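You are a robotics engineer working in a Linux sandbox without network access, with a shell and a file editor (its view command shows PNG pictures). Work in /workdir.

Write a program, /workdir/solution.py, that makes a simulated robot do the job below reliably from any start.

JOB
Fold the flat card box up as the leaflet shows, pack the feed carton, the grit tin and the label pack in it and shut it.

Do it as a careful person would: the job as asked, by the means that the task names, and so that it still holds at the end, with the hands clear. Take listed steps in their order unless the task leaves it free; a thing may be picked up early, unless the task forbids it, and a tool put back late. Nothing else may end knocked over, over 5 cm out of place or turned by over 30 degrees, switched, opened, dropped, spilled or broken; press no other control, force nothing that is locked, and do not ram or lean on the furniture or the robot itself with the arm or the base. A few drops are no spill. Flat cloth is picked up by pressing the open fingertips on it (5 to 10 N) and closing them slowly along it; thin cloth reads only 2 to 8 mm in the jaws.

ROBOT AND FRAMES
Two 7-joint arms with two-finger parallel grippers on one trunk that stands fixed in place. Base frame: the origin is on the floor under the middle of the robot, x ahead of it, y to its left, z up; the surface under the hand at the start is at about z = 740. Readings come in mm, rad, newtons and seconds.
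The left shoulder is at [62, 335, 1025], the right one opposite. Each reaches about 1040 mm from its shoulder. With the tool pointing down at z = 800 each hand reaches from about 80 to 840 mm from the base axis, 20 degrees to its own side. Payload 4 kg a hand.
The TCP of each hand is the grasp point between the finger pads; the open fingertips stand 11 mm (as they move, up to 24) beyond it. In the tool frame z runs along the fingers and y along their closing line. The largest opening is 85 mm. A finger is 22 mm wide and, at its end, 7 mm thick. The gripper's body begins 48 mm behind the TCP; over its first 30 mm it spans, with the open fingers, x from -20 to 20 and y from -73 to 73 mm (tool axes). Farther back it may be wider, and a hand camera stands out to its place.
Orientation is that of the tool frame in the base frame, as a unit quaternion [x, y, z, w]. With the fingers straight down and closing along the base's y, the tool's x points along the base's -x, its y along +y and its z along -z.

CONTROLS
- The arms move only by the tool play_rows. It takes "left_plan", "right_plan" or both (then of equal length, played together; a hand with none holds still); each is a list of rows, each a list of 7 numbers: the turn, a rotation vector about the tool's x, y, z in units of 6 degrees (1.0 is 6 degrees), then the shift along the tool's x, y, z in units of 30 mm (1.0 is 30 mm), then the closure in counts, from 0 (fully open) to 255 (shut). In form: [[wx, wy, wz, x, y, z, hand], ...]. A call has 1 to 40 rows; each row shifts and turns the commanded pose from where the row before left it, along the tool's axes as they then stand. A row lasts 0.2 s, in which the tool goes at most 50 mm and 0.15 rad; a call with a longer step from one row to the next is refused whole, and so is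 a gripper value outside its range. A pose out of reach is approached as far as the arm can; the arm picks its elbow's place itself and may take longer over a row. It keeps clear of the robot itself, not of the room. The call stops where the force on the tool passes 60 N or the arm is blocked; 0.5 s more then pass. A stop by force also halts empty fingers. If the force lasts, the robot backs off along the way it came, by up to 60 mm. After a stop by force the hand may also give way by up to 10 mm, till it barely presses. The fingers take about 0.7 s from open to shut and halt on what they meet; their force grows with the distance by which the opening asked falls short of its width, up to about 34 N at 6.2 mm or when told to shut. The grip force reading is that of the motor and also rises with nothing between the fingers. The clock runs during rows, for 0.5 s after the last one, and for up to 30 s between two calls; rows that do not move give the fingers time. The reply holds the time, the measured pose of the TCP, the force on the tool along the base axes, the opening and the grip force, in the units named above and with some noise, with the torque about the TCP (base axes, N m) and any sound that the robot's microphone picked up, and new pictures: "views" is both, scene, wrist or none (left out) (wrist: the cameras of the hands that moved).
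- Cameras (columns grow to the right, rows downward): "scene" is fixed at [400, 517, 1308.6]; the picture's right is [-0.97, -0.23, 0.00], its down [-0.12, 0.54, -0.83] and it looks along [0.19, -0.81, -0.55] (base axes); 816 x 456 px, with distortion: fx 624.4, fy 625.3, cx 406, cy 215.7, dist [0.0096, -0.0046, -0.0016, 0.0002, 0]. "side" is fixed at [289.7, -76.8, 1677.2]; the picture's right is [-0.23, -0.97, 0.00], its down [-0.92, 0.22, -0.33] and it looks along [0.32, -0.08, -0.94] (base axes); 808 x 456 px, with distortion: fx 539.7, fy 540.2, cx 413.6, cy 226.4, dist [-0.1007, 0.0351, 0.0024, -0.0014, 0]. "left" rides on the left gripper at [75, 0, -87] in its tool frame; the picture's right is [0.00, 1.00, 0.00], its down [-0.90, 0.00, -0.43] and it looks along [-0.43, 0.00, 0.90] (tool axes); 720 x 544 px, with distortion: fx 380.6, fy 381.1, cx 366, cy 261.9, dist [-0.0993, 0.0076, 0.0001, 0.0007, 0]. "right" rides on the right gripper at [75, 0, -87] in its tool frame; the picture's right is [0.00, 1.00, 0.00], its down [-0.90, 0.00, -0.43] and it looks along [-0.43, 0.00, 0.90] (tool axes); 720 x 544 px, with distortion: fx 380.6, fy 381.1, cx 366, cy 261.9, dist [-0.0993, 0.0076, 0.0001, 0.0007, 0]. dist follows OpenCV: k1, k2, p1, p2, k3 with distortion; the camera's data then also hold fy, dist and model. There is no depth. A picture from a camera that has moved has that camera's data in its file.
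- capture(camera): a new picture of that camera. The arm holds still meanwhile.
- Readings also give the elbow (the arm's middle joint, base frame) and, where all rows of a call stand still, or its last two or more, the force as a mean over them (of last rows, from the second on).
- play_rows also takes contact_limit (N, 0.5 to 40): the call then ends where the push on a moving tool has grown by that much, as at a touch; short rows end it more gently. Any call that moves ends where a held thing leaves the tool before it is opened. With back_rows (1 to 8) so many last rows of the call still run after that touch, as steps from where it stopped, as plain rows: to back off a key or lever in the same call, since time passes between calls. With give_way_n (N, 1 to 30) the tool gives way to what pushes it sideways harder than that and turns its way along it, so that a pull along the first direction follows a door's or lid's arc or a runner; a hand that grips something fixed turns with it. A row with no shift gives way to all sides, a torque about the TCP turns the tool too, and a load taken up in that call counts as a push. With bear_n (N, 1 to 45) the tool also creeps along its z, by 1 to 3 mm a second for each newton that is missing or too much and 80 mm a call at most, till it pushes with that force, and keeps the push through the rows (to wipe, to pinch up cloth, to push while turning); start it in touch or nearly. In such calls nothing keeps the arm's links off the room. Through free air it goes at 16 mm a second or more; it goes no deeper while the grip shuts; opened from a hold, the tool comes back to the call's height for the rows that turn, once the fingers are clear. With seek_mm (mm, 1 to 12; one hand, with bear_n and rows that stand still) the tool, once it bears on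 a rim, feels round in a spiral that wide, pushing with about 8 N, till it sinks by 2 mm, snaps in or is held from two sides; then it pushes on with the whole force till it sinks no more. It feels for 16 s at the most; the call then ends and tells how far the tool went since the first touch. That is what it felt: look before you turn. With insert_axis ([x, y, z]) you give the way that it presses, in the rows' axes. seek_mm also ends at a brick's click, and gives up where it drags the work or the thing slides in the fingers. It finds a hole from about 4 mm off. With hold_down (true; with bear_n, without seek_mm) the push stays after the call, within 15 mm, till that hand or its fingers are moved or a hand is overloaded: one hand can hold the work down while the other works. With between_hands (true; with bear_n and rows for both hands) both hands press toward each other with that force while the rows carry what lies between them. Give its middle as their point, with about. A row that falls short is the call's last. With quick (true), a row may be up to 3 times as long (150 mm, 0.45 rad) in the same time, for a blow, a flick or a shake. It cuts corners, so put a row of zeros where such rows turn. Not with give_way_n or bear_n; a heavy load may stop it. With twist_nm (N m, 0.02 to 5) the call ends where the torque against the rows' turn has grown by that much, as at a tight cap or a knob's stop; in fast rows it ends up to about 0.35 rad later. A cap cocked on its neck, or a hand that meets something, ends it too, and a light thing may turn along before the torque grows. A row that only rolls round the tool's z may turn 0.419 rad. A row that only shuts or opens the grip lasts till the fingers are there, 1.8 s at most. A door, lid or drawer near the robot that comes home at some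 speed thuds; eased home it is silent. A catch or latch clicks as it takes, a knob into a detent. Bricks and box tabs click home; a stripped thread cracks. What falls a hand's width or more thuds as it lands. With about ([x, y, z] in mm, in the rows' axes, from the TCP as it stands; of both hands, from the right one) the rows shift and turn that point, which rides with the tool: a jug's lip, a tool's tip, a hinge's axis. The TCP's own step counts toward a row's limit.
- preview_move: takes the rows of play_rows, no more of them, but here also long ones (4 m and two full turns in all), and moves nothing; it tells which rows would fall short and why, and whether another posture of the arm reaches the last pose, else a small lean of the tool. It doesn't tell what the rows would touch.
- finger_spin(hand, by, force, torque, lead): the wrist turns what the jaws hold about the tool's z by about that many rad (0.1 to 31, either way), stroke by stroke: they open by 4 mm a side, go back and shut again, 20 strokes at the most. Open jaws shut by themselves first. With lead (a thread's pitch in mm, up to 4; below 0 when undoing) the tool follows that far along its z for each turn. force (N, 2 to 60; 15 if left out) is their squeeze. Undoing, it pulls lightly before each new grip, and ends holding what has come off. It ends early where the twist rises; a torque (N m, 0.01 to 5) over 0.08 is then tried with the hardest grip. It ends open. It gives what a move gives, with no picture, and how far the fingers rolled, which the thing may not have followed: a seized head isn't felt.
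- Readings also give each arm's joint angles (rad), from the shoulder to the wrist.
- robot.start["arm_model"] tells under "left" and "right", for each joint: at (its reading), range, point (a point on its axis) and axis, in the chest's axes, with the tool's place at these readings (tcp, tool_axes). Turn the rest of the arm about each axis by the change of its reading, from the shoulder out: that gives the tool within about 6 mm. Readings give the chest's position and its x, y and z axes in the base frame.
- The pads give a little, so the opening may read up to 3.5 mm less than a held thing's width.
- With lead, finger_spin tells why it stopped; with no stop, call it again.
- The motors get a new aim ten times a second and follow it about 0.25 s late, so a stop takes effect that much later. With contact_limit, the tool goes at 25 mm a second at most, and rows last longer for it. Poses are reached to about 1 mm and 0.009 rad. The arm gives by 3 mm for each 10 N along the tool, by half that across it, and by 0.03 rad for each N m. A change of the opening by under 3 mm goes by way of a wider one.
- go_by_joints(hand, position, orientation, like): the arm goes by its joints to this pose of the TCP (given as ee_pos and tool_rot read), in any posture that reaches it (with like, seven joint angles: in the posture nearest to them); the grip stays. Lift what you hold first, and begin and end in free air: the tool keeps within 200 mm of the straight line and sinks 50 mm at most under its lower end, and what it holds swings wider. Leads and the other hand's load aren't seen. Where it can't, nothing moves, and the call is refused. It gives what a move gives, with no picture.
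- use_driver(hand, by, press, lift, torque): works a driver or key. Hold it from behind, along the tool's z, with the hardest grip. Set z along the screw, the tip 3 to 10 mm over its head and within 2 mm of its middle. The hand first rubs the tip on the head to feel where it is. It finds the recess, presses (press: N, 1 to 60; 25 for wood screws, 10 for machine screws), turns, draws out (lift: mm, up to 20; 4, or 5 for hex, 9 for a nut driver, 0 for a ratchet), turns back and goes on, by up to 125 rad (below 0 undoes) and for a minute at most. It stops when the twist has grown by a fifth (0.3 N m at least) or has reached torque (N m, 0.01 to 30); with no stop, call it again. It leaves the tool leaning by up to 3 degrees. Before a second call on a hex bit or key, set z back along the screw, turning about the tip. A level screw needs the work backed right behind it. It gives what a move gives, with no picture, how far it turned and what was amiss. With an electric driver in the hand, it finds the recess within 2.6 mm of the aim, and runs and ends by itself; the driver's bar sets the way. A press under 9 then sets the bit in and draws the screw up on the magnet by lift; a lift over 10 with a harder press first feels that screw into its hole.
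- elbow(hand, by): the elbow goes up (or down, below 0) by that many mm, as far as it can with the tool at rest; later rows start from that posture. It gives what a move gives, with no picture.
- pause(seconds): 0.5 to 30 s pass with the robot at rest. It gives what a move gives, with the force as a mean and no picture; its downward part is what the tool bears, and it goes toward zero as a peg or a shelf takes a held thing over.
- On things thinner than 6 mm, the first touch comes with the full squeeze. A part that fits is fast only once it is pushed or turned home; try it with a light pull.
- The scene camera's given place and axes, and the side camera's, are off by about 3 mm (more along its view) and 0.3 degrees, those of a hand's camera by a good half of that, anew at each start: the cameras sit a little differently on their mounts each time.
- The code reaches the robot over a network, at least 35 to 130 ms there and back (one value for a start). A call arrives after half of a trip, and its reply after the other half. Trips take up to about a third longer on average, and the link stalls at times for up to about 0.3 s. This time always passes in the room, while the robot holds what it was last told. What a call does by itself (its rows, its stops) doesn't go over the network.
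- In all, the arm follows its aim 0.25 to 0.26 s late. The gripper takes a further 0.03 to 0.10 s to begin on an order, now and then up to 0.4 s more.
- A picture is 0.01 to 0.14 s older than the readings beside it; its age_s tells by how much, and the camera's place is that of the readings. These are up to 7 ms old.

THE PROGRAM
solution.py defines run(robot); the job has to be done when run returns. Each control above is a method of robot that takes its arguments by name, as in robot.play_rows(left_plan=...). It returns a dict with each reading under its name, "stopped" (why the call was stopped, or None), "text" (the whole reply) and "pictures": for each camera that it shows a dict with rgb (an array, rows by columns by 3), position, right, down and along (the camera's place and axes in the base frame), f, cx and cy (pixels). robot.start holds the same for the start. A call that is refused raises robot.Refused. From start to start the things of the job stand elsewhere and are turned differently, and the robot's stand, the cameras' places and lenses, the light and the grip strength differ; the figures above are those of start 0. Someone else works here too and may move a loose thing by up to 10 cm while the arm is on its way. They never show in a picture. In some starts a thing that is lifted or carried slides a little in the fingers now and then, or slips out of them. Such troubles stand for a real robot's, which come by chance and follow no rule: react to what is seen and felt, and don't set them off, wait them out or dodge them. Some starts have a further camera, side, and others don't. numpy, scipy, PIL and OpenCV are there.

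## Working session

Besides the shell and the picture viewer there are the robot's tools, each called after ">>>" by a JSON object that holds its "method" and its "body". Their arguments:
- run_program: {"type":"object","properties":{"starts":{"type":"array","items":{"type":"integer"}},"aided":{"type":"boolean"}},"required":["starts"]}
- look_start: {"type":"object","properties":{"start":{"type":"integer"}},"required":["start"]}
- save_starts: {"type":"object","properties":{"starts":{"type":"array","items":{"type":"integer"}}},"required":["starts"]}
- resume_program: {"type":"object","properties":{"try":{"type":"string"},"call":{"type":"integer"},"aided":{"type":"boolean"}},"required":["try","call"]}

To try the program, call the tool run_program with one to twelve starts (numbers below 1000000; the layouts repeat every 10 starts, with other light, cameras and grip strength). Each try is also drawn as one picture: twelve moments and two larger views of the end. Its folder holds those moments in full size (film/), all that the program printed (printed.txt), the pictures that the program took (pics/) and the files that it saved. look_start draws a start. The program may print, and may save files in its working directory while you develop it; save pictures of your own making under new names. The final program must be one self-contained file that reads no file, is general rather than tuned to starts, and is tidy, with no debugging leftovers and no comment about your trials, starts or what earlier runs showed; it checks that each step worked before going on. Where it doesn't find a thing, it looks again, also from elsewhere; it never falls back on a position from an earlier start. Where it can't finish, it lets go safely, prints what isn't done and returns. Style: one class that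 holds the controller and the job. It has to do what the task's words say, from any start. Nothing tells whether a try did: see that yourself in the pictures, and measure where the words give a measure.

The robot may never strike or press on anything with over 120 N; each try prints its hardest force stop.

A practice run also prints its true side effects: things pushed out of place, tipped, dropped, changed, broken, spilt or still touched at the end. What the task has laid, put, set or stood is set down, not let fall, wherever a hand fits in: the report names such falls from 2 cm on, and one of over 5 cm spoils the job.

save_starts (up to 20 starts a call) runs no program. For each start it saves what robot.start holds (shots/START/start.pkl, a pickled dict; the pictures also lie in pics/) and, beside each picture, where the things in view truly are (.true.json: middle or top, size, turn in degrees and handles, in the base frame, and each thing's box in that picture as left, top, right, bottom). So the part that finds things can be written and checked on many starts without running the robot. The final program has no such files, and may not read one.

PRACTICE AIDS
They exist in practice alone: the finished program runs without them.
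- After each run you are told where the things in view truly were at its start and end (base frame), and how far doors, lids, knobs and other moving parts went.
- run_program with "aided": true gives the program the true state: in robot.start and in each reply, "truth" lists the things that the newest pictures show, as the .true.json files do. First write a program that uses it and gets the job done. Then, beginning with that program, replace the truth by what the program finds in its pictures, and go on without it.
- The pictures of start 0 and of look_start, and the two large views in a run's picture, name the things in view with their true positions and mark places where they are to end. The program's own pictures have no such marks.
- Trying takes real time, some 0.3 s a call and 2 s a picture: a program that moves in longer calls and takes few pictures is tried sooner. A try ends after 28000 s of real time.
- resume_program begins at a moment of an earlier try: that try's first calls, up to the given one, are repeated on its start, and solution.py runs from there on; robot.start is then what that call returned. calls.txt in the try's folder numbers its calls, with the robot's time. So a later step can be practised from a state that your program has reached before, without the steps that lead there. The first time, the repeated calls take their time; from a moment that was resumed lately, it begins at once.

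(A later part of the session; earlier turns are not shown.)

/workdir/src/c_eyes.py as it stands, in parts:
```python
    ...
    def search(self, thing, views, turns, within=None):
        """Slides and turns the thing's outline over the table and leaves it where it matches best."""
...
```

```bash
cd /workdir; sed -n '196,212p' <(grep -v truth runs/052_start3/log.txt | awk '$1>=0') >/dev/null; awk '$1>=200 && $1<=213' runs/052_start3/log.txt | cut -c1-200; echo; awk '$1>=203 && $1<=212' runs/052_start2/log.txt | cut -c1-200; echo; for s in 0 3 6 8 9; do echo start $s; grep -B3 "RETREAT.*slid" runs/052_start$s/log.txt | cut -c1-130 | head -8;  grep -A12 "RETREAT.*slid" runs/052_start$s/log.txt | grep "look" | cut -c1-170; done
```

```text
200   travel r tip[-69.8 248.4 194.3] d[-1.8 -1.7 -0.6] F[-0.   0.1 -0.5] g0.2 oF[-1.  -0.6 15. ]
201 look r ('far back ear',) True q1.00 [ 528.3 -161.4  196.3]  err -1.4 -1.0 yaw 0.3 fw=90/90 wt=85/78 iw=95/101 ns=90/89 nfe=90/90 nbe=93/93 fs=90/90 ffe=90/90 fbe=93/94
201 end [ 528.3 -161.4  196.3]  err -1.4 -1.0 yaw 0.3 fw=90/90 wt=85/78 iw=95/101 ns=90/89 nfe=90/90 nbe=93/93 fs=90/90 ffe=90/90 fbe=93/94
201 ===== folding the far wing 435s
201 place wings None
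202   let_go l tip[  3.3 -63.2  74.7] d[ 1.2 -0.3 -0.3] F[-0.5  0.6  0.3] g0.2
203   travel l tip[ -67.8 -170.3  195.4] d[ 0.2 -0.2  0.5] F[-0.5  0.6 -0.2] g0.2
204 look l () True q1.00 [ 529.  -161.9  196.2]  err -0.9 -0.3 yaw 0.2 fw=90/90 wt=85/78 iw=95/101 ns=90/89 nfe=90/90 nbe=93/93 fs=90/90 ffe=90/90 fbe=93/94
205   travel l tip[ -1.4 161.2  19.3] d[-1.3  1.3 -1.3] F[ 1.   0.3 -0.4] g0.2
206   hold l tip[  0.4 160.    4.6] d[0.4 0.1 1. ] F[ 0.1 -0.1  1.1] g0.2
207   bear l tip[  0.6 160.    4. ] d[0.6 0.  3.4] F[-1.8 -1.9  5.8] g0.2
208   bear l tip[  0.5 159.5   3.5] d[ 2.   6.1 16.6] F[-0.   6.2 13.4] g0.2
209   bear l tip[  0.5 159.5   3.2] d[ 2.1  5.4 25.5] F[-4.2 -3.  23.6] g0.2
210   bear l tip[  0.5 159.5   3.2] d[ 5.5  9.9 31.9] F[-0.5  2.  28.1] g0.2
211    ! stops so far: 1
211    ! stopped in row 1 (left hand): the arm was blocked (hand on something outside); the commanded pose is now the measured one
211   bear l tip[  0.7 159.9   4.8] d[ 6.2 10.3 37.2] F[-0.4 -0.2  2.9] g0.2
211 RETREAT <run_path>.Setback: stopped in row 1 (left hand): the arm was blocked (hand on something outside); the commanded pose is now the measured one
212    ! stops so far: 1
212   let_go l tip[  0.8 159.1  23.7] d[ 0.  -0.7 -1. ] F[-0.3  0.8 -0.1] g0.2
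213    ! stops so far: 1
213   retreat r tip[-73.  258.9 221.4] d[ 0.3  1.4 -0. ] F[ 0.1  0.5 -0.1] g0.2

203   hold l tip[ -1.7 161.    5.7] d[-1.6  1.   2. ] F[ 0.  -0.2  0.1] g0.0
204   bear l tip[ -0.3 161.5   4.6] d[-0.3  1.4  3.9] F[ 0.4 -0.4  1.1] g0.0
205   bear l tip[ -0.2 161.8   4.2] d[-0.2  1.7  6.5] F[-0.8 -2.3  5.7] g0.0
206   bear l tip[ -0.2 161.7   3.7] d[ 0.2  8.6 19.8] F[ 0.6  3.5 16. ] g0.0
207   bear l tip[ -0.2 161.7   3.4] d[-0.2  9.6 28.1] F[-5.7 -0.2 25.6] g0.0
208   bear l tip[ -0.2 161.7   3.4] d[ 4.4 11.6 33.3] F[-0.   2.5 29.6] g0.0
209   bear l tip[ -0.2 161.6   3.3] d[ 4.4 11.  36.2] F[-2.6  1.5 32.1] g0.0
210    ! stops so far: 1
210    ! stopped in row 1 (left hand): the arm was blocked (hand on something outside); the commanded pose is now the measured one
210   bear l tip[  0.1 161.5   5. ] d[ 6.9 10.7 40.1] F[ 0.2 -1.4  2.8] g0.0
210 RETREAT <run_path>.Setback: stopped in row 1 (left hand): the arm was blocked (hand on something outside); the commanded pose is now the measured one
211    ! stops so far: 1
211   let_go l tip[  0.6 161.9  22.8] d[ 0.5  0.5 -2.1] F[-0.4 -0.9  0.1] g0.0
212    ! stops so far: 1
212   retreat r tip[-78.4 258.8 223.7] d[ 0.2 -0.1  0.8] F[-0.3 -0.4 -0.2] g0.1

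start 0
97   lift_edge r tip[   0.7 -139.6    0.3] d[  0.6 -11.5   1.7] F[  1.3 -14.6   1.7] g0.1 oF[-1.2  2.9 35.1]
98   lift_edge r tip[   0.6 -109.8   42.2] d[ 0.6 -1.3 -0.2] F[ 0.4 -3.1  0.6] g0.1 oF[-1.1  3.4 36.2]
99   lift_edge r tip[   1.1 -158.1   41.5] d[ 1.1 -0.2 -0.9] F[ 0.2 -0.1  0.5] g0.1 oF[-1.5  3.3 35.7]
99 RETREAT <run_path>.Setback: the edge slid off the fingers
--
119   lift_edge r tip[   0.5 -130.7    7.4] d[  0.3 -11.1   8.8] F[ -3.  -14.9  14.1] g0.1 oF[-2.5  0.3 35.6]
120   lift_edge r tip[   0.5 -100.2   42.5] d[ 0.6 -0.2 -0.2] F[-0.3 -2.   0.4] g0.1 oF[-1.9 -0.4 37. ]
121   lift_edge r tip[   1.9 -158.1   41.6] d[ 2.  -0.2 -1.1] F[-0.5  0.6  0.1] g0.1 oF[-1.1  0.3 36.8]
105 look l () True q0.80 [ 507.8 -279.6  383.4]  err -0.0 0.4 yaw 0.4 fw=0/26 wt=6/7 iw=75/74 ns=84/83 nfe=81/82 fs=82/82 ffe=81/82
127 look l () True q0.88 [ 507.2 -279.9  383.1]  err -0.7 0.5 yaw 0.1 fw=3/40 wt=0/7 iw=76/73 ns=84/81 nfe=21/82 fs=79/80 ffe=6/82
start 3
105   lift_edge l tip[   1.3 -139.3    0. ] d[  1.4 -10.2   1.4] F[ -2.5 -16.2   6.2] g0.2 oF[-0.2  1.8 37. ]
106   lift_edge l tip[   2.6 -110.5   43.6] d[ 2.5 -1.6  0.8] F[ 0.6 -3.4  1.4] g0.2 oF[-0.8  2.6 37.2]
107   lift_edge l tip[   0.4 -157.1   43.4] d[0.4 0.8 0.6] F[0.2 0.6 0.4] g0.2 oF[-0.9  3.2 37.7]
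107 RETREAT <run_path>.Setback: the edge slid off the fingers
--
125   lift_edge l tip[   3.  -134.9    1.5] d[ 3.  -7.5  4.4] F[ -2.1 -15.   12.5] g0.2 oF[ 0.3 -1.5 34.1]
126   lift_edge l tip[   1.1 -105.9   45.9] d[1.2 0.4 2. ] F[-0.3 -2.2 -0.9] g0.2 oF[ 0.7 -1.8 34.3]
127   lift_edge l tip[   0.6 -158.7   45.9] d[ 0.7 -0.7  2. ] F[-0.2  0.4 -0.1] g0.2 oF[-0.1 -2.4 34.8]
113 look r () True q0.88 [ 526.3 -159.5  197.3]  err -1.8 -0.0 yaw 0.3 fw=0/26 wt=6/2 iw=74/78 ns=84/82 nfe=81/81 fs=83/84 ffe=90/85
119 look l ('front wall',) True q0.78 [ 530.  -169.4  197.2]  err -2.1 10.3 yaw 0.2 fw=6/26 wt=6/2 iw=74/78 ns=84/82 nfe=81/81 fs=83/84 ffe=90/85
133 look r () True q0.95 [ 526.  -160.3  197.4]  err -3.0 -0.6 yaw 0.4 fw=6/36 wt=6/1 iw=70/78 ns=84/80 nfe=81/81 fs=82/84 ffe=90/85
start 6
57   lift_edge l tip[141.5  44.1   1.7] d[ 8.8 -1.   3. ] F[13.9  4.1 -0.8] g0.0 oF[-0.8 -4.  37.6]
58   lift_edge l tip[114.3  45.2  37.2] d[-1.2  0.2  0.9] F[-0.9  0.4  1.2] g0.0 oF[-2.6 -3.  37.5]
59   lift_edge l tip[147.4  43.7  35.6] d[ 0.3 -1.3 -0.7] F[ 0.9 -0.6  0.3] g0.0 oF[-1.8 -2.1 36.9]
59 RETREAT <run_path>.Setback: the edge slid off the fingers
65 look r () True q0.77 [540.3  52.3 192.2]  err -0.8 0.6 yaw 0.2 ns=87/86 fs=0/16
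start 8
94   lift_edge l tip[  -0.6 -139.6    0.5] d[-0.6 -8.7  1.9] F[ -1.1 -13.6   6.9] g0.1 oF[-1.5  0.9 37.7]
95   lift_edge l tip[  -0.7 -112.4   42.2] d[-0.7 -2.2 -1.1] F[ 1.6 -2.8  0.9] g0.1 oF[-1.6  1.3 38.8]
96   lift_edge l tip[  -0.4 -157.9   43.4] d[-0.4  0.1  0.1] F[-0.8  0.4  0.7] g0.1 oF[-1.9  1.5 38.1]
96 RETREAT <run_path>.Setback: the edge slid off the fingers
--
111   lift_edge l tip[   1.3 -133.     3.1] d[ 1.1 -9.5  4.5] F[ -3.1 -15.   11.5] g0.1 oF[-1.  -4.1 37.9]
112   lift_edge l tip[  -0.7 -103.7   43.1] d[-0.8 -0.3 -0.1] F[-0.  -2.1 -0.5] g0.1 oF[-2.4 -3.6 37.9]
113   lift_edge l tip[  -0.6 -157.8   43.7] d[-0.6  0.2  0.5] F[-0.5 -0.2 -0.5] g0.1 oF[-1.9 -4.7 38.2]
102 look r () True q0.79 [542.  -11.8 178.7]  err -1.0 -0.1 yaw -0.3 fw=0/25 wt=6/4 iw=75/76 ns=84/83 nfe=81/81 fs=82/82 ffe=81/81
106 look l ('front wall',) True q0.75 [542.3 -22.9 178.7]  err -1.4 10.9 yaw -0.3 fw=3/25 wt=19/4 iw=78/76 ns=84/83 nfe=81/81 fs=82/82 ffe=33/81
119 look r () True q0.77 [541.6 -12.6 178.9]  err -2.5 -1.3 yaw -0.1 fw=3/37 wt=18/4 iw=78/76 ns=84/80 nfe=81/81 fs=78/80 ffe=33/81
125 look l ('front wall',) True q0.91 [542.2 -13.2 178.6]  err -1.8 -0.7 yaw -0.4 fw=35/37 wt=18/4 iw=77/76 ns=84/80 nfe=81/81 fs=79/80 ffe=33/81
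start 9
93   lift_edge l tip[   0.7 -139.     0.1] d[  0.7 -13.3   1.5] F[ -0.6 -16.5   5.5] g0.3 oF[ 0.3  0.5 41.2]
94   lift_edge l tip[   0.1 -107.6   41.3] d[ 0.2 -0.8 -0.5] F[ 0.7 -2.6  0.9] g0.3 oF[-1.   2.2 41.2]
95   lift_edge l tip[  -0.5 -157.8   41.4] d[-0.4  0.3 -0.4] F[0.4 0.  0.2] g0.3 oF[-0.7  1.5 41.3]
95 RETREAT <run_path>.Setback: the edge slid off the fingers
101 look r () True q0.79 [527.4 -17.9 168.1]  err -1.8 -0.8 yaw 0.1 fw=0/27 wt=6/3 iw=74/76 ns=87/83 nfe=81/81 fs=80/81 ffe=81/80
106 look l ('front wall',) True q0.98 [528.7 -18.4 167.8]  err -0.4 -0.5 yaw -0.2 fw=26/27 wt=6/3 iw=74/76 ns=87/83 nfe=81/81 fs=81/81 ffe=81/80
```

```bash
cd /workdir; cat > dev/qs.py <<'E'
import sys,re,glob,numpy as np
for d in sorted(glob.glob(f'runs/{sys.argv[1]}_start*'),key=lambda x:int(x.split('start')[1])):
    L=open(d+'/log.txt').read().split('\n'); q=[];e=[];b=[]
    for i,l in enumerate(L):
        m=re.search(r'look \w .*(True|False) q([\d.]+).*?err (\S+) (\S+) yaw (\S+)',l)
        if m: q.append(float(m[2])); e.append([abs(float(x)) for x in m.groups()[2:]])
        if ' bear ' in l and ' bear ' not in L[i+1]:
            v=[np.array(x.split(),float) for x in re.findall(r'\[([^\]]*)\]',l)]; b.append(f'{np.linalg.norm(v[1]):.0f}/{v[2][2]:.0f}')
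    print(d[-9:],'q',np.sort(q)[:7],'err90',np.percentile(e,90,axis=0).round(1),'bear',' '.join(b))
E
python3 dev/qs.py 052; sed -n '/===== locking/,/===== folding the near back/p' runs/052_start1/log.txt | grep -A100 "fold_front_wall" | cut -c1-130
```

```text
52_start0 q [0.79 0.8  0.85 0.86 0.88 0.93 0.95] err90 [1.3 1.1 0.5] bear 3/7 28/35 34/34 37/37 36/38 5/17 5/18 5/18 20/36
52_start1 q [1. 1. 1. 1. 1. 1. 1.] err90 [0.6 1.2 0.4] bear 4/7 20/35 8/16 28/34
52_start2 q [0.92 0.93 0.94 0.94 0.94 0.95 0.95] err90 [0.8 0.9 0.5] bear 6/8 26/36 22/34 22/36 8/13 38/32 42/3 16/18 25/24 30/30 33/33
52_start3 q [0.78 0.88 0.95 0.97 1.   1.   1.  ] err90 [1.9 1.  0.5] bear 3/7 35/35 28/37 20/38 21/35 20/37 10/15 34/28 39/3 4/4 18/14 27/25 34/27 39/1 16/13 25/22 32/30 38/3 16/12 25/23 32/28 37/3
52_start4 q [0.86 0.91 0.92 0.92 0.93 0.93 0.93] err90 [1.2 1.2 0.6] bear 4/7 26/39 25/39 21/37 21/36 22/36 8/16 27/33
52_start5 q [0.94 0.94 0.94 0.96 0.96 0.96 0.98] err90 [0.8 1.8 0.4] bear 5/6 25/35 23/35 21/34 6/13 27/35
52_start6 q [0.77 0.92 0.93 0.93 0.93 0.94 0.94] err90 [1.1 1.5 0.4] bear 4/6 26/38 24/38 24/39 8/16 7/15 27/34
52_start7 q [0.76 0.93 0.93 0.93 0.94 0.94 0.95] err90 [1.  0.8 0.4] bear 5/8 22/36 23/37 20/35 8/14 34/27 39/2 4/6 18/16 27/22 32/30 38/3 16/14 25/22 32/30 37/2 17/12 27/24 32/28 38/2
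52_start8 q [0.75 0.77 0.79 0.91 0.91 0.93 0.94] err90 [1.3 1.3 0.6] bear 4/6 21/35 20/37 22/36 22/37 24/39 9/15 33/34
52_start9 q [0.79 0.93 0.93 0.93 0.93 0.95 0.95] err90 [0.9 1.  0.6] bear 4/6 23/40 23/38 23/38 8/14 26/33
85   fold_front_wall r tip[ -1.  -91.3  45.9] d[-1.   0.5  0.4] F[ 0.2  0.2 -1. ] g85.3 oF[-0.6  2.8 34.9]
86         truth  f=24.1 w=4.6 i=74.2 fl[-0.2  0.3  0.8] y0 t0
87   fold_front_wall r tip[ -0. -45.  64.] d[-0.  -2.1  0.1] F[-1.2 -3.3 -1.4] g85.3 oF[-1.2  3.2 35.4]
88         truth  f=89.7 w=4.6 i=74.0 fl[-0.2  0.3  0.8] y0 t0
89   fold_front_wall r tip[  0.9 -59.8  41.3] d[ 1.   2.1 12.1] F[-6.2 -2.1 21.5] g25.3 oF[-1.2  3.5 34.3]
90         truth  f=89.8 w=10.1 i=112.0 fl[-0.2  0.3  0.8] y0 t0
91   fold_front_wall r tip[  1.  -62.7  41. ] d[ 0.9  6.9 13. ] F[-3.4  5.3 20.9] g20.0 oF[-1.1  2.2 33.9]
92         truth  f=89.8 w=16.5 i=118.5 fl[-0.2  0.3  0.8] y0 t0
93   press_tabs r tip[  6.3 -65.1  30.6] d[-0.1  1.8  7.5] F[-2.  -0.1 11.2] g14.9 oF[-0.6  2.  35.5]
94         truth  f=90.4 w=44.8 i=123.0 fl[0.8 0.2 0.8] y0 t0
95   press_tabs r tip[  6.7 -67.6  25.9] d[ 0.4 -0.6  2.8] F[ 0.4 -1.6  3.5] g9.5 oF[-0.3  2.  34.2]
96         truth  f=90.6 w=56.2 i=122.1 fl[0.8 0.2 0.8] y0 t0
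97   press_tabs r tip[  6.6 -67.8  25.7] d[ 0.3 -0.3  3.6] F[ 0.6 -1.2  3.1] g9.1 oF[-1.3  1.2 34.3]
98         truth  f=90.6 w=58.1 i=121.0 fl[0.8 0.2 0.8] y0 t0
99   press_tabs r tip[  6.7 -67.9  25.5] d[ 0.3 -0.4  6.4] F[-2.6 -2.2  9. ] g9.1 oF[-0.8  2.1 34.3]
100         truth  f=90.5 w=59.1 i=120.3 fl[0.8 0.2 0.8] y0 t0
101   press_tabs r tip[  6.7 -67.8  25.5] d[ 0.2 -0.3  9.2] F[-2.  -2.6 13. ] g9.1 oF[ 0.1  1.9 33.3]
102         truth  f=90.5 w=59.8 i=119.7 fl[0.8 0.2 0.8] y0 t0
103   press_tabs r tip[  6.9 -67.8  23.8] d[ 0.4 -0.3 10.5] F[-3.5 -2.7 15.6] g9.1 oF[-0.8  2.5 35.1]
104         truth  f=90.5 w=60.1 i=119.4 fl[0.8 0.2 0.8] y0 t0
105   press_tabs r tip[  6.9 -67.9  23.4] d[ 0.4 -0.3 13.1] F[-1.9 -2.6 21.1] g9.1 oF[-0.4  1.6 34.7]
106         truth  f=90.5 w=60.4 i=119.1 fl[0.8 0.2 0.8] y0 t0
107   press_tabs r tip[  7.2 -67.9  23.1] d[ 0.7 -0.4 15.8] F[-4.7 -3.8 28. ] g9.1 oF[-0.3  3.1 33.6]
108         truth  f=90.5 w=60.8 i=118.7 fl[0.8 0.2 0.8] y0 t0
109   press_tabs r tip[  7.3 -67.7  22. ] d[ 0.9 -0.1 17.8] F[-3.6 -4.  32.8] g9.5 oF[ 0.4  1.4 34.3]
110         truth  f=90.2 w=66.4 i=113.4 fl[0.8 0.2 0.8] y0 t0
111    ! heard: click, click
111   press_tabs r tip[  7.2 -67.9  20.6] d[ 0.8 -0.3 19.4] F[-6.  -3.6 36.3] g9.5 oF[-0.2  1.5 33.9]
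112         truth  f=89.6 w=80.4 i=100.0 fl[0.8 0.2 0.8] y0 t0
113   press_tabs r tip[  6.3 -67.7  20.6] d[ 0.3 -0.1 19.7] F[-1.2  0.5  1.2] g19.5 oF[-0.4  1.6 34.5]
114         truth  f=89.5 w=78.9 i=100.1 fl[0.8 0.2 0.8] y0 t0
115   press_tabs r tip[  4.9 -68.5  31.4] d[-1.4 -0.1  0.5] F[-0.9 -0.4  0.5] g19.5 oF[-0.1  1.9 34. ]
116         truth  f=89.5 w=78.9 i=100.1 fl[0.8 0.2 0.8] y0 t0
117   fold_front_wall r tip[  4.6 -68.4 102.5] d[-0.3  0.   1.1] F[-0.3 -1.1 -0.2] g34.5 oF[-0.2  1.8 35.3]
118         truth  f=89.5 w=78.9 i=100.1 fl[0.8 0.2 0.8] y0 t0
119   travel r tip[ -67.2 -169.6  196.7] d[0.8 0.4 1.7] F[-0.2  0.1 -0.3] g0.0 oF[-1.2  1.9 34.5]
120 look r ('front wall',) True q1.00 [533.6 -47.3   9. ]  err -0.4 -0.2 yaw -0.0 fw=91/90 wt=85/79 iw=95/100 ns=90/89 nfe=90/90 f
120 end [533.6 -47.3   9. ]  err -0.4 -0.2 yaw -0.0 fw=90/90 wt=85/79 iw=95/100 ns=90/89 nfe=90/90 fs=90/89 ffe=90/90
120 ===== folding the near back ear 270s
```

```bash
cd /workdir; for s in 0 2 3 4 5 6 7 8 9; do echo "start $s: presses $(grep -c ' press_tabs' runs/052_start$s/log.txt) pinch $(grep -c ' pinch_low' runs/052_start$s/log.txt) $(grep 'heard' runs/052_start$s/log.txt | tr '\n' ' ' | cut -c1-150)"; grep -A1 " fold_front_wall" runs/052_start$s/log.txt | sed -n '5,8p' | cut -c1-120 | paste - - | sed 's/  */ /g' | cut -c1-190; done
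```

```text
start 0: presses 11 pinch 0 161    ! heard: click, click 
141 fold_front_wall r tip[ 1.6 -64. 36.3] d[ 1.4 -1.8 7.2] F[-1.5 -2. 10.9] g19.0 oF[-0.7 1.3 37.5]	142 truth f=89.9 w=19.2 i=123.0 fl[ 1.1 -1. 0.9] y-0 t0
143 fold_front_wall r tip[ 1.4 -66.5 35.1] d[1.4 3.4 7.1] F[-3.1 4.3 13.2] g14.1 oF[-1.1 1. 36.8]	144 truth f=90.4 w=33.1 i=125.7 fl[ 1.1 -1. 0.9] y-0 t0
start 2: presses 20 pinch 3 162    ! heard: click, click 
116 fold_front_wall l tip[ 2.2 -56.5 47.7] d[ 2. 4.8 18.4] F[-4. -4.6 25.9] g31.0 oF[-0.3 0.4 34.5]	117 truth f=91.8 w=3.2 i=97.2 fl[-0.6 -0.8 1.1] y0 t0
118 fold_front_wall l tip[ 2. -64.3 38.3] d[ 1.9 5.4 10.3] F[-1.4 2.4 11.4] g19.3 oF[-0.4 1.6 36. ]	119 truth f=90.1 w=15.6 i=125.0 fl[-0.6 -0.8 1.1] y0 t0
start 3: presses 14 pinch 0 173    ! heard: click, click 
147 fold_front_wall l tip[ 1.8 -62. 42.3] d[ 1.6 0. 13.2] F[-2.6 -9.2 18.1] g19.1 oF[-1.6 -0.6 36.4]	148 truth f=90.5 w=6.4 i=123.1 fl[1.9 1.2 0.9] y0 t0
149 fold_front_wall l tip[ 1.9 -63.8 41.4] d[ 1.9 5.7 13.4] F[-0.2 1.4 13.8] g17.1 oF[-1.7 -0.6 36.7]	150 truth f=90.3 w=13.8 i=126.3 fl[1.9 1.2 0.9] y0 t0
start 4: presses 45 pinch 9 246    ! heard: click, click 
--	115 fold_front_wall r tip[ 0.8 -61.7 32.7] d[0.7 0.5 3.6] F[-1. -1.4 6.2] g20.6 oF[-1.1 -1. 35.2]
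116 truth f=89.8 w=24.6 i=121.2 fl[1.4 1.4 0.8] y-1 t0	116 fold_front_wall r tip[ 0.8 -61.7 32.7] d[0.7 0.5 3.6] F[-1. -1.4 6.2] g20.6 oF[-1.1 -1. 35.2]
start 5: presses 11 pinch 0 127    ! heard: click, click 
107 fold_front_wall r tip[ 1.1 -61.7 37.5] d[1. 0.4 8.4] F[-1.2 -3.8 14.3] g21.8 oF[-1.2 2.1 35.9]	108 truth f=89.8 w=16.7 i=117.7 fl[-0.7 0.3 0.9] y0 t0
109 fold_front_wall r tip[ 1. -63.5 37.1] d[0.8 6.3 9.1] F[-1.7 4.9 13.9] g18.8 oF[-0.8 0.8 35.8]	110 truth f=89.8 w=23.6 i=121.0 fl[-0.7 0.3 0.9] y0 t0
start 6: presses 11 pinch 0 138    ! heard: click, click 
118 fold_front_wall l tip[ 1.5 -57.7 46.2] d[ 1.4 4. 17. ] F[-3.3 -3.6 26.4] g30.3 oF[-1. 2.5 38. ]	119 truth f=91.5 w=0.5 i=103.7 fl[ 1.1 -1.4 0.6] y0 t0
120 fold_front_wall l tip[ -0.2 -64.6 31.9] d[-0.3 5. 3.9] F[0.8 5.1 4. ] g18.9 oF[-1.6 2.9 38.7]	121 truth f=90.4 w=20.4 i=129.8 fl[ 1.1 -1.4 0.6] y0 t0
start 7: presses 12 pinch 0 137    ! heard: click, click 
115 fold_front_wall l tip[ 1.7 -62.5 37.9] d[ 1.6 -0.4 8.8] F[-1.9 -6.7 11.9] g21.1 oF[-0. 1.5 36.2]	116 truth f=90.2 w=10.9 i=124.5 fl[-0.4 0.2 0.9] y0 t0
117 fold_front_wall l tip[ 1.6 -65. 37. ] d[1.5 4.8 9. ] F[2. 2.1 9.1] g16.6 oF[ 0.4 1.8 35.1]	118 truth f=90.4 w=22.0 i=127.0 fl[-0.2 -0.8 0.9] y0 t0
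start 8: presses 11 pinch 0 151    ! heard: click, click 
131 fold_front_wall l tip[ 1.2 -58.1 41.9] d[ 1. 3.8 12.7] F[-4.3 -1.5 18.5] g27.7 oF[-0.6 -4.2 38.9]	132 truth f=89.8 w=8.7 i=109.3 fl[1.8 0.7 0.9] y0 t0
133 fold_front_wall l tip[ 1.2 -60.9 41.1] d[ 0.9 8.7 13.1] F[-3.4 5.3 18.5] g22.5 oF[-0.4 -4.7 38.4]	134 truth f=89.8 w=13.0 i=116.3 fl[1.8 0.7 0.9] y0 t0
start 9: presses 12 pinch 0 134    ! heard: click, click 
112 fold_front_wall l tip[ 0.7 -58.8 40.2] d[ 0.6 3.1 11. ] F[-3.3 0.8 14.3] g26.5 oF[-1.8 -5.3 37.9]	113 truth f=89.8 w=9.8 i=112.5 fl[0.4 0.5 0.8] y0 t0
114 fold_front_wall l tip[ 0.9 -61. 40. ] d[ 0.7 8.6 12. ] F[-3.1 5.1 15. ] g22.6 oF[-0.1 -4.3 37.2]	115 truth f=89.8 w=14.9 i=117.7 fl[0.4 0.5 0.8] y0 t0
```

```bash
cd /workdir; f(){ awk -v a=$2 -v b=$3 '$1>=a && $1<=b' runs/052_start$1/log.txt | sed 's/ oF.*//; s/  */ /g; s/ fl\[/ [/' | awk '/truth/{printf " | %s %s %s %s %s %s\n",$3,$4,$5,$6,$7,$8; next} /heard/{printf "CLICK "; next} {printf "%s",$0}' | cut -c1-150; }; f 2 116 164; echo; f 4 113 150; f 4 200 250 | cut -c1-200
```

```text
116 fold_front_wall l tip[ 2.2 -56.5 47.7] d[ 2. 4.8 18.4] F[-4. -4.6 25.9] g31.0 | f=91.8 w=3.2 i=97.2 [-0.6 -0.8 1.1]
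118 fold_front_wall l tip[ 2. -64.3 38.3] d[ 1.9 5.4 10.3] F[-1.4 2.4 11.4] g19.3 | f=90.1 w=15.6 i=125.0 [-0.6 -0.8 1.1]
120 press_tabs l tip[ 5.2 -65.4 31.7] d[-1.2 1.6 8.6] F[-4.6 -1.9 13. ] g17.1 | f=90.5 w=39.1 i=123.9 [-0.6 -0.8 1.1]
122 press_tabs l tip[ 5.6 -67.7 28.4] d[-0.8 -0.6 5.3] F[-3.6 -4.6 8.5] g12.2 | f=90.5 w=50.4 i=122.8 [ 0.4 -0.5
124 press_tabs l tip[ 5.6 -68.2 27.9] d[-0.7 -0.6 5.8] F[-4. -3.8 10.5] g11.5 | f=90.5 w=53.2 i=121.8 [ 0.4 -0.5
126 press_tabs l tip[ 6.7 -68.5 25. ] d[ 0.3 -0.8 5.8] F[-2.2 -3.1 10. ] g11.0 | f=90.5 w=55.5 i=121.4 [ 0.4 -0.5
128 press_tabs l tip[ 6.7 -68.5 23.6] d[ 0.3 -0.9 7.4] F[-3.6 -5.4 16.2] g10.1 | f=90.5 w=56.8 i=120.5 [ 0.4 -0.5
130 press_tabs l tip[ 6.6 -68.7 23.1] d[ 0.2 -1. 10. ] F[-3.9 -6.6 18.9] g10.1 | f=90.5 w=57.9 i=119.9 [ 0.4 -0.5
132 press_tabs l tip[ 6.6 -69. 22.1] d[ 0.3 -1.3 12.1] F[-7.2 -6.1 25.4] g10.0 | f=90.5 w=59.0 i=119.2 [ 0.4 -0.5
134 press_tabs l tip[ 6.7 -68.6 21.5] d[ 0.5 -0.8 14.6] F[-6.7 -9.8 30.5] g10.0 | f=90.5 w=63.1 i=115.2 [ 0.4 -0.5
136 press_tabs l tip[ 6.7 -68.4 20.6] d[ 0.5 -0.6 16.8] F[-7.1 -7.6 34.9] g10.5 | f=90.4 w=68.8 i=109.3 [ 0.4 -0.5
138 press_tabs l tip[ 6.7 -68.4 20.4] d[ 0.5 -0.6 19.6] F[-6.1 -8.9 39.2] g10.5 | f=90.4 w=68.8 i=109.3 [ 0.4 -0.5
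140 press_tabs l tip[ 6.7 -68.3 20. ] d[ 0.6 -0.6 22.3] F[-8.2 -9.3 44.3] g10.5 | f=90.4 w=68.9 i=109.2 [ 0.4 -0.5
142 press_tabs l tip[ 6.5 -68.4 19.6] d[ 0.5 -0.7 25. ] F[-9.2 -9.2 48. ] g10.5 | f=90.3 w=69.0 i=109.1 [ 0.4 -0.5
144 ! left hand out of reach, approached as far as the arm can: row 1 (row 1: the arm can't take that pose from this posture; short by 0.0 mm and 0.05
146 press_tabs l tip[ 6.6 -64.7 19.5] d[ 0.5 3.6 -11.2] F[-5.5 -0.6 30.1] g20.3 | f=90.1 w=74.9 i=93.7 [ 0.4 -0.5
148 pinch_low l tip[ -0.3 -55.3 0.3] d[ -0.3 1.4 -11.7] F[-5.8 -5.2 21.1] g39.1 | f=89.0 w=46.4 i=98.2 [ 0.4 -0.5
150 pinch_low l tip[ 0. -62.8 2.4] d[ -0.1 10. -13. ] F[-2.7 6.5 18.7] g21.7 | f=89.5 w=50.2 i=113.7 [ 0.4 -0.5
152 pinch_low l tip[ 0.1 -63.7 2.3] d[ 0. 3. -19.7] F[-3.2 -0. 11.3] g19.6 | f=89.6 w=51.4 i=114.2 [ 0.4 -0.5
154 press_tabs l tip[ 45. -64.5 18.6] d[ 4.5 2.3 -3.3] F[ 0.3 -3.3 39.2] g14.9 | f=90.5 w=60.5 i=116.3 [9. 2.1 1.1]
156 press_tabs l tip[ 44.6 -64.5 18.4] d[ 4.1 2. -3.6] F[-2.2 -6. 38.6] g11.4 | f=90.5 w=64.3 i=115.4 [9. 2.1 1.1]
158 press_tabs l tip[ 43.8 -63.9 17.9] d[ 3.3 2.8 -3.1] F[-3.2 -2. 36.6] g11.4 | f=90.4 w=67.8 i=112.2 [9. 2.1 1.1]
160 press_tabs l tip[ 43.5 -64. 17.9] d[ 2.9 2.7 -0.2] F[-1.2 -7.3 54.3] g11.4 | f=90.3 w=69.3 i=110.7 [9. 2.1 1.1]
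CLICK 162 press_tabs l tip[ 42.8 -63.9 16.2] d[ 2.4 3. -1.8] F[-2.6 -4.6 46.5] g19.3 | f=90.5 w=83.2 i=97.2 [9. 2.1 1.1]
164 press_tabs l tip[ 43.1 -65.2 17.4] d[ 2.5 2.8 -12.7] F[-0.4 -0.4 26.4] g19.3

113 bear l tip[ 3. 46.7 6.5] d[ 0.5 -9.5 21. ] F[-3.3 -6.2 37. ] g0.0114 bear l tip[ 3. 46.8 6.4] d[ 3.2 -6.2 20.2] F[-2.2 -0.9 35.9] g0.0115 fold_fro
116 fold_front_wall r tip[ 0.8 -61.7 32.7] d[0.7 0.5 3.6] F[-1. -1.4 6.2] g20.6 | f=89.8 w=24.9 i=121.3 [1.4 1.4 0.8]
118 fold_front_wall r tip[ 0.9 -65.3 31.7] d[0.7 4.4 3.7] F[-0.2 5.1 4.9] g13.3 | f=90.4 w=41.6 i=124.3 [1.5 0.4 0.8]
120 press_tabs r tip[ 5.5 -64.6 27.5] d[-0.8 2.1 4.4] F[-1.6 2.8 6.8] g14.9 | f=90.5 w=45.5 i=123.3 [1.5 0.4 0.8]
122 press_tabs r tip[ 5.7 -67.2 24.9] d[-0.7 -0.1 1.8] F[-0.3 -1.7 1.8] g9.6 | f=90.6 w=56.3 i=122.2 [1.5 0.4 0.8]
124 press_tabs r tip[ 5.7 -67.5 24.7] d[-0.7 -0. 2.5] F[-1.5 1.1 5.5] g9.1 | f=90.5 w=58.4 i=120.9 [1.5 0.4 0.8]
126 press_tabs r tip[ 5.7 -67.5 24.6] d[-0.7 -0. 5.4] F[-2.6 -0.7 10. ] g9.1 | f=90.5 w=58.6 i=120.7 [1.5 0.4 0.8]
128 press_tabs r tip[ 5.8 -67.5 24.6] d[-0.7 -0. 8.4] F[-3.3 0.1 16.2] g9.1 | f=90.5 w=58.8 i=120.6 [1.5 0.4 0.8]
130 press_tabs r tip[ 5.9 -67.4 24.5] d[-0.6 0.1 11.2] F[-6.8 -0.1 23.4] g9.1 | f=90.5 w=59.2 i=120.2 [1.5 0.4 0.8]
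132 press_tabs r tip[ 6. -67.4 24.4] d[-0.6 0.1 14. ] F[-6.9 -1.3 28.6] g9.1 | f=90.5 w=59.6 i=119.8 [1.5 0.4 0.8]
134 press_tabs r tip[ 6.1 -67.4 24.3] d[-0.6 0.1 16.8] F[-7.7 -0.7 35.5] g9.1 | f=90.5 w=60.0 i=119.4 [1.5 0.4 0.8]
136 press_tabs r tip[ 6.2 -67.4 24.3] d[-0.5 0.1 19.7] F[-8.3 -1.1 40.8] g9.1 | f=90.5 w=60.5 i=119.0 [1.5 0.4 0.8]
138 press_tabs r tip[ 6.1 -67.6 24.1] d[-0.6 -0.1 22.5] F[-9.9 -2.7 48.2] g9.7 | f=90.5 w=61.1 i=118.5 [1.5 0.4 0.8]
140 press_tabs r tip[ 6. -67.3 25.3] d[-0.6 0.1 23.7] F[-0.3 0.1 2.2] g20.1 | f=90.0 w=51.8 i=118.0 [1.5 0.4 0.8]
142 press_tabs r tip[ 6.2 -68. 29.6] d[-0.1 0.2 -1.4] F[-0.2 2.2 -1.1] g20.5 | f=89.8 w=52.1 i=117.2 [1.5 0.4 0.8]
144 pinch_low r tip[ -0.3 -57.2 10.5] d[-0.3 -0.2 -1.5] F[0.4 1.3 0.7] g33.7 | f=87.2 w=43.7 i=103.4 [1.5 0.4 0.8]
146 pinch_low r tip[ -0.2 -67.7 13.2] d[-0.3 5.7 -2.2] F[ 1.5 10.1 0.2] g9.3 | f=90.6 w=57.9 i=121.4 [1.5 0.4 0.8]
148 pinch_low r tip[ 0.2 -65.6 21.1] d[ 0. 1.2 -0.9] F[-0.8 2.6 -0.6] g14.4 | f=89.9 w=50.9 i=118.6 [1.5 0.4 0.8]
150 press_tabs r tip[ 39.3 -66. 29.3] d[-1.7 0.9 6.7] F[-5.6 3.6 14.6] g14.0
200 pinch_low r tip[ -1.6 -68. 12.4] d[-1.6 5.5 -3. ] F[ 2.5 11.5 0.5] g9.3 | f=90.6 w=57.9 i=121.5 [2.5 0.4 0.8]
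202 pinch_low r tip[ -0.7 -66.8 20.8] d[-0.7 0.1 -1.2] F[-0.1 2.6 -0.8] g14.3 | f=90.2 w=52.1 i=119.9 [2.5 0.4 0.8]
204 fold_front_wall r tip[ -3.1 -68.9 91.5] d[-2.5 -2.1 0.7] F[-0.4 -0.6 -0.2] g35.1 | f=52.1 w=34.4 i=76.4 [2.5 0.4 0.8]
206 travel r tip[ -69.7 -170.6 195.4] d[-1.6 -0.6 0.4] F[ 0.2 -0.3 0.4] g0.0207 look r ('front wall',) True q0.92 [538.7 -83.3 -1.6] err -2.2 -1.4 yaw
222 fold_front_wall r tip[ 0.1 -44.7 63.1] d[ 0.1 -1.8 -0.9] F[-0.2 -3. -2.4] g85.2 | f=90.6 w=34.2 i=75.2 [0.8 0.6 0.8]
224 fold_front_wall r tip[ 0.2 -62.6 33.7] d[ 0.1 -0.5 4.6] F[-1.5 -3.1 9.1] g20.2 | f=89.0 w=37.6 i=109.2 [0.8 0.6 0.8]
226 fold_front_wall r tip[ 0. -66.4 32.1] d[-0.1 3.5 4.1] F[0.7 1.1 5.3] g10.8 | f=90.5 w=51.3 i=121.9 [0.8 0.6 0.8]
228 press_tabs r tip[ 5.8 -66.1 24. ] d[-0.5 0.8 1. ] F[0.1 2.5 1.4] g14.1 | f=90.4 w=52.5 i=120.8 [0.8 0.6 0.8]
230 press_tabs r tip[ 5.5 -67.4 23.2] d[-0.8 -0.4 0.2] F[2. 0.7 0. ] g8.9 | f=90.5 w=58.4 i=120.9 [0.8 0.6 0.8]
232 press_tabs r tip[ 5.5 -67.4 23.2] d[-0.8 0.1 1.2] F[-1.3 1.4 2.3] g8.9 | f=90.5 w=59.1 i=120.3 [0.8 0.6 0.8]
234 press_tabs r tip[ 5.5 -67.4 23.2] d[-0.8 0.1 4.1] F[-2.7 -0.6 7.6] g8.9 | f=90.5 w=59.5 i=119.9 [0.8 0.6 0.8]
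236 press_tabs r tip[ 5.6 -67.4 23.2] d[-0.8 0.1 7. ] F[-3.9 -1.6 16. ] g8.9 | f=90.5 w=59.9 i=119.5 [0.8 0.6 0.8]
238 press_tabs r tip[ 5.6 -67.4 23.1] d[-0.8 0.1 9.9] F[-5.7 -1.9 20.1] g8.9 | f=90.5 w=60.3 i=119.2 [0.8 0.6 0.8]
240 press_tabs r tip[ 5.7 -67.4 22.9] d[-0.7 0.1 12.7] F[-6.2 -1.8 27.2] g8.9 | f=90.5 w=60.7 i=118.8 [0.8 0.6 0.8]
242 press_tabs r tip[ 5.8 -67.2 22.6] d[-0.6 0.3 15.3] F[-5.8 -1.9 31.5] g9.7 | f=90.4 w=62.3 i=117.3 [0.8 0.6 0.8]
244 press_tabs r tip[ 6. -67.6 21.7] d[-0.5 -0. 17.4] F[-9.5 -2.6 35.2] g9.7 | f=89.9 w=72.3 i=107.9 [0.8 0.6 0.8]
CLICK 246 press_tabs r tip[ 6.1 -67.3 20.6] d[-0.3 0.3 19.4] F[-7.6 -1.8 41.2] g9.7 | f=89.6 w=80.6 i=99.8 [0.8 0.6 0.8]
248 press_tabs r tip[ 5. -67.4 20.5] d[-1.1 0.1 19.5] F[-0.8 -0.4 2.7] g19.7 | f=89.5 w=79.2 i=99.9 [0.8 0.6 0.8]
250 press_tabs r tip[ 4.6 -67.9 30.6] d[-1.7 0.5 -0.4] F[-0.7 -0.7 0.5] g19.7
```

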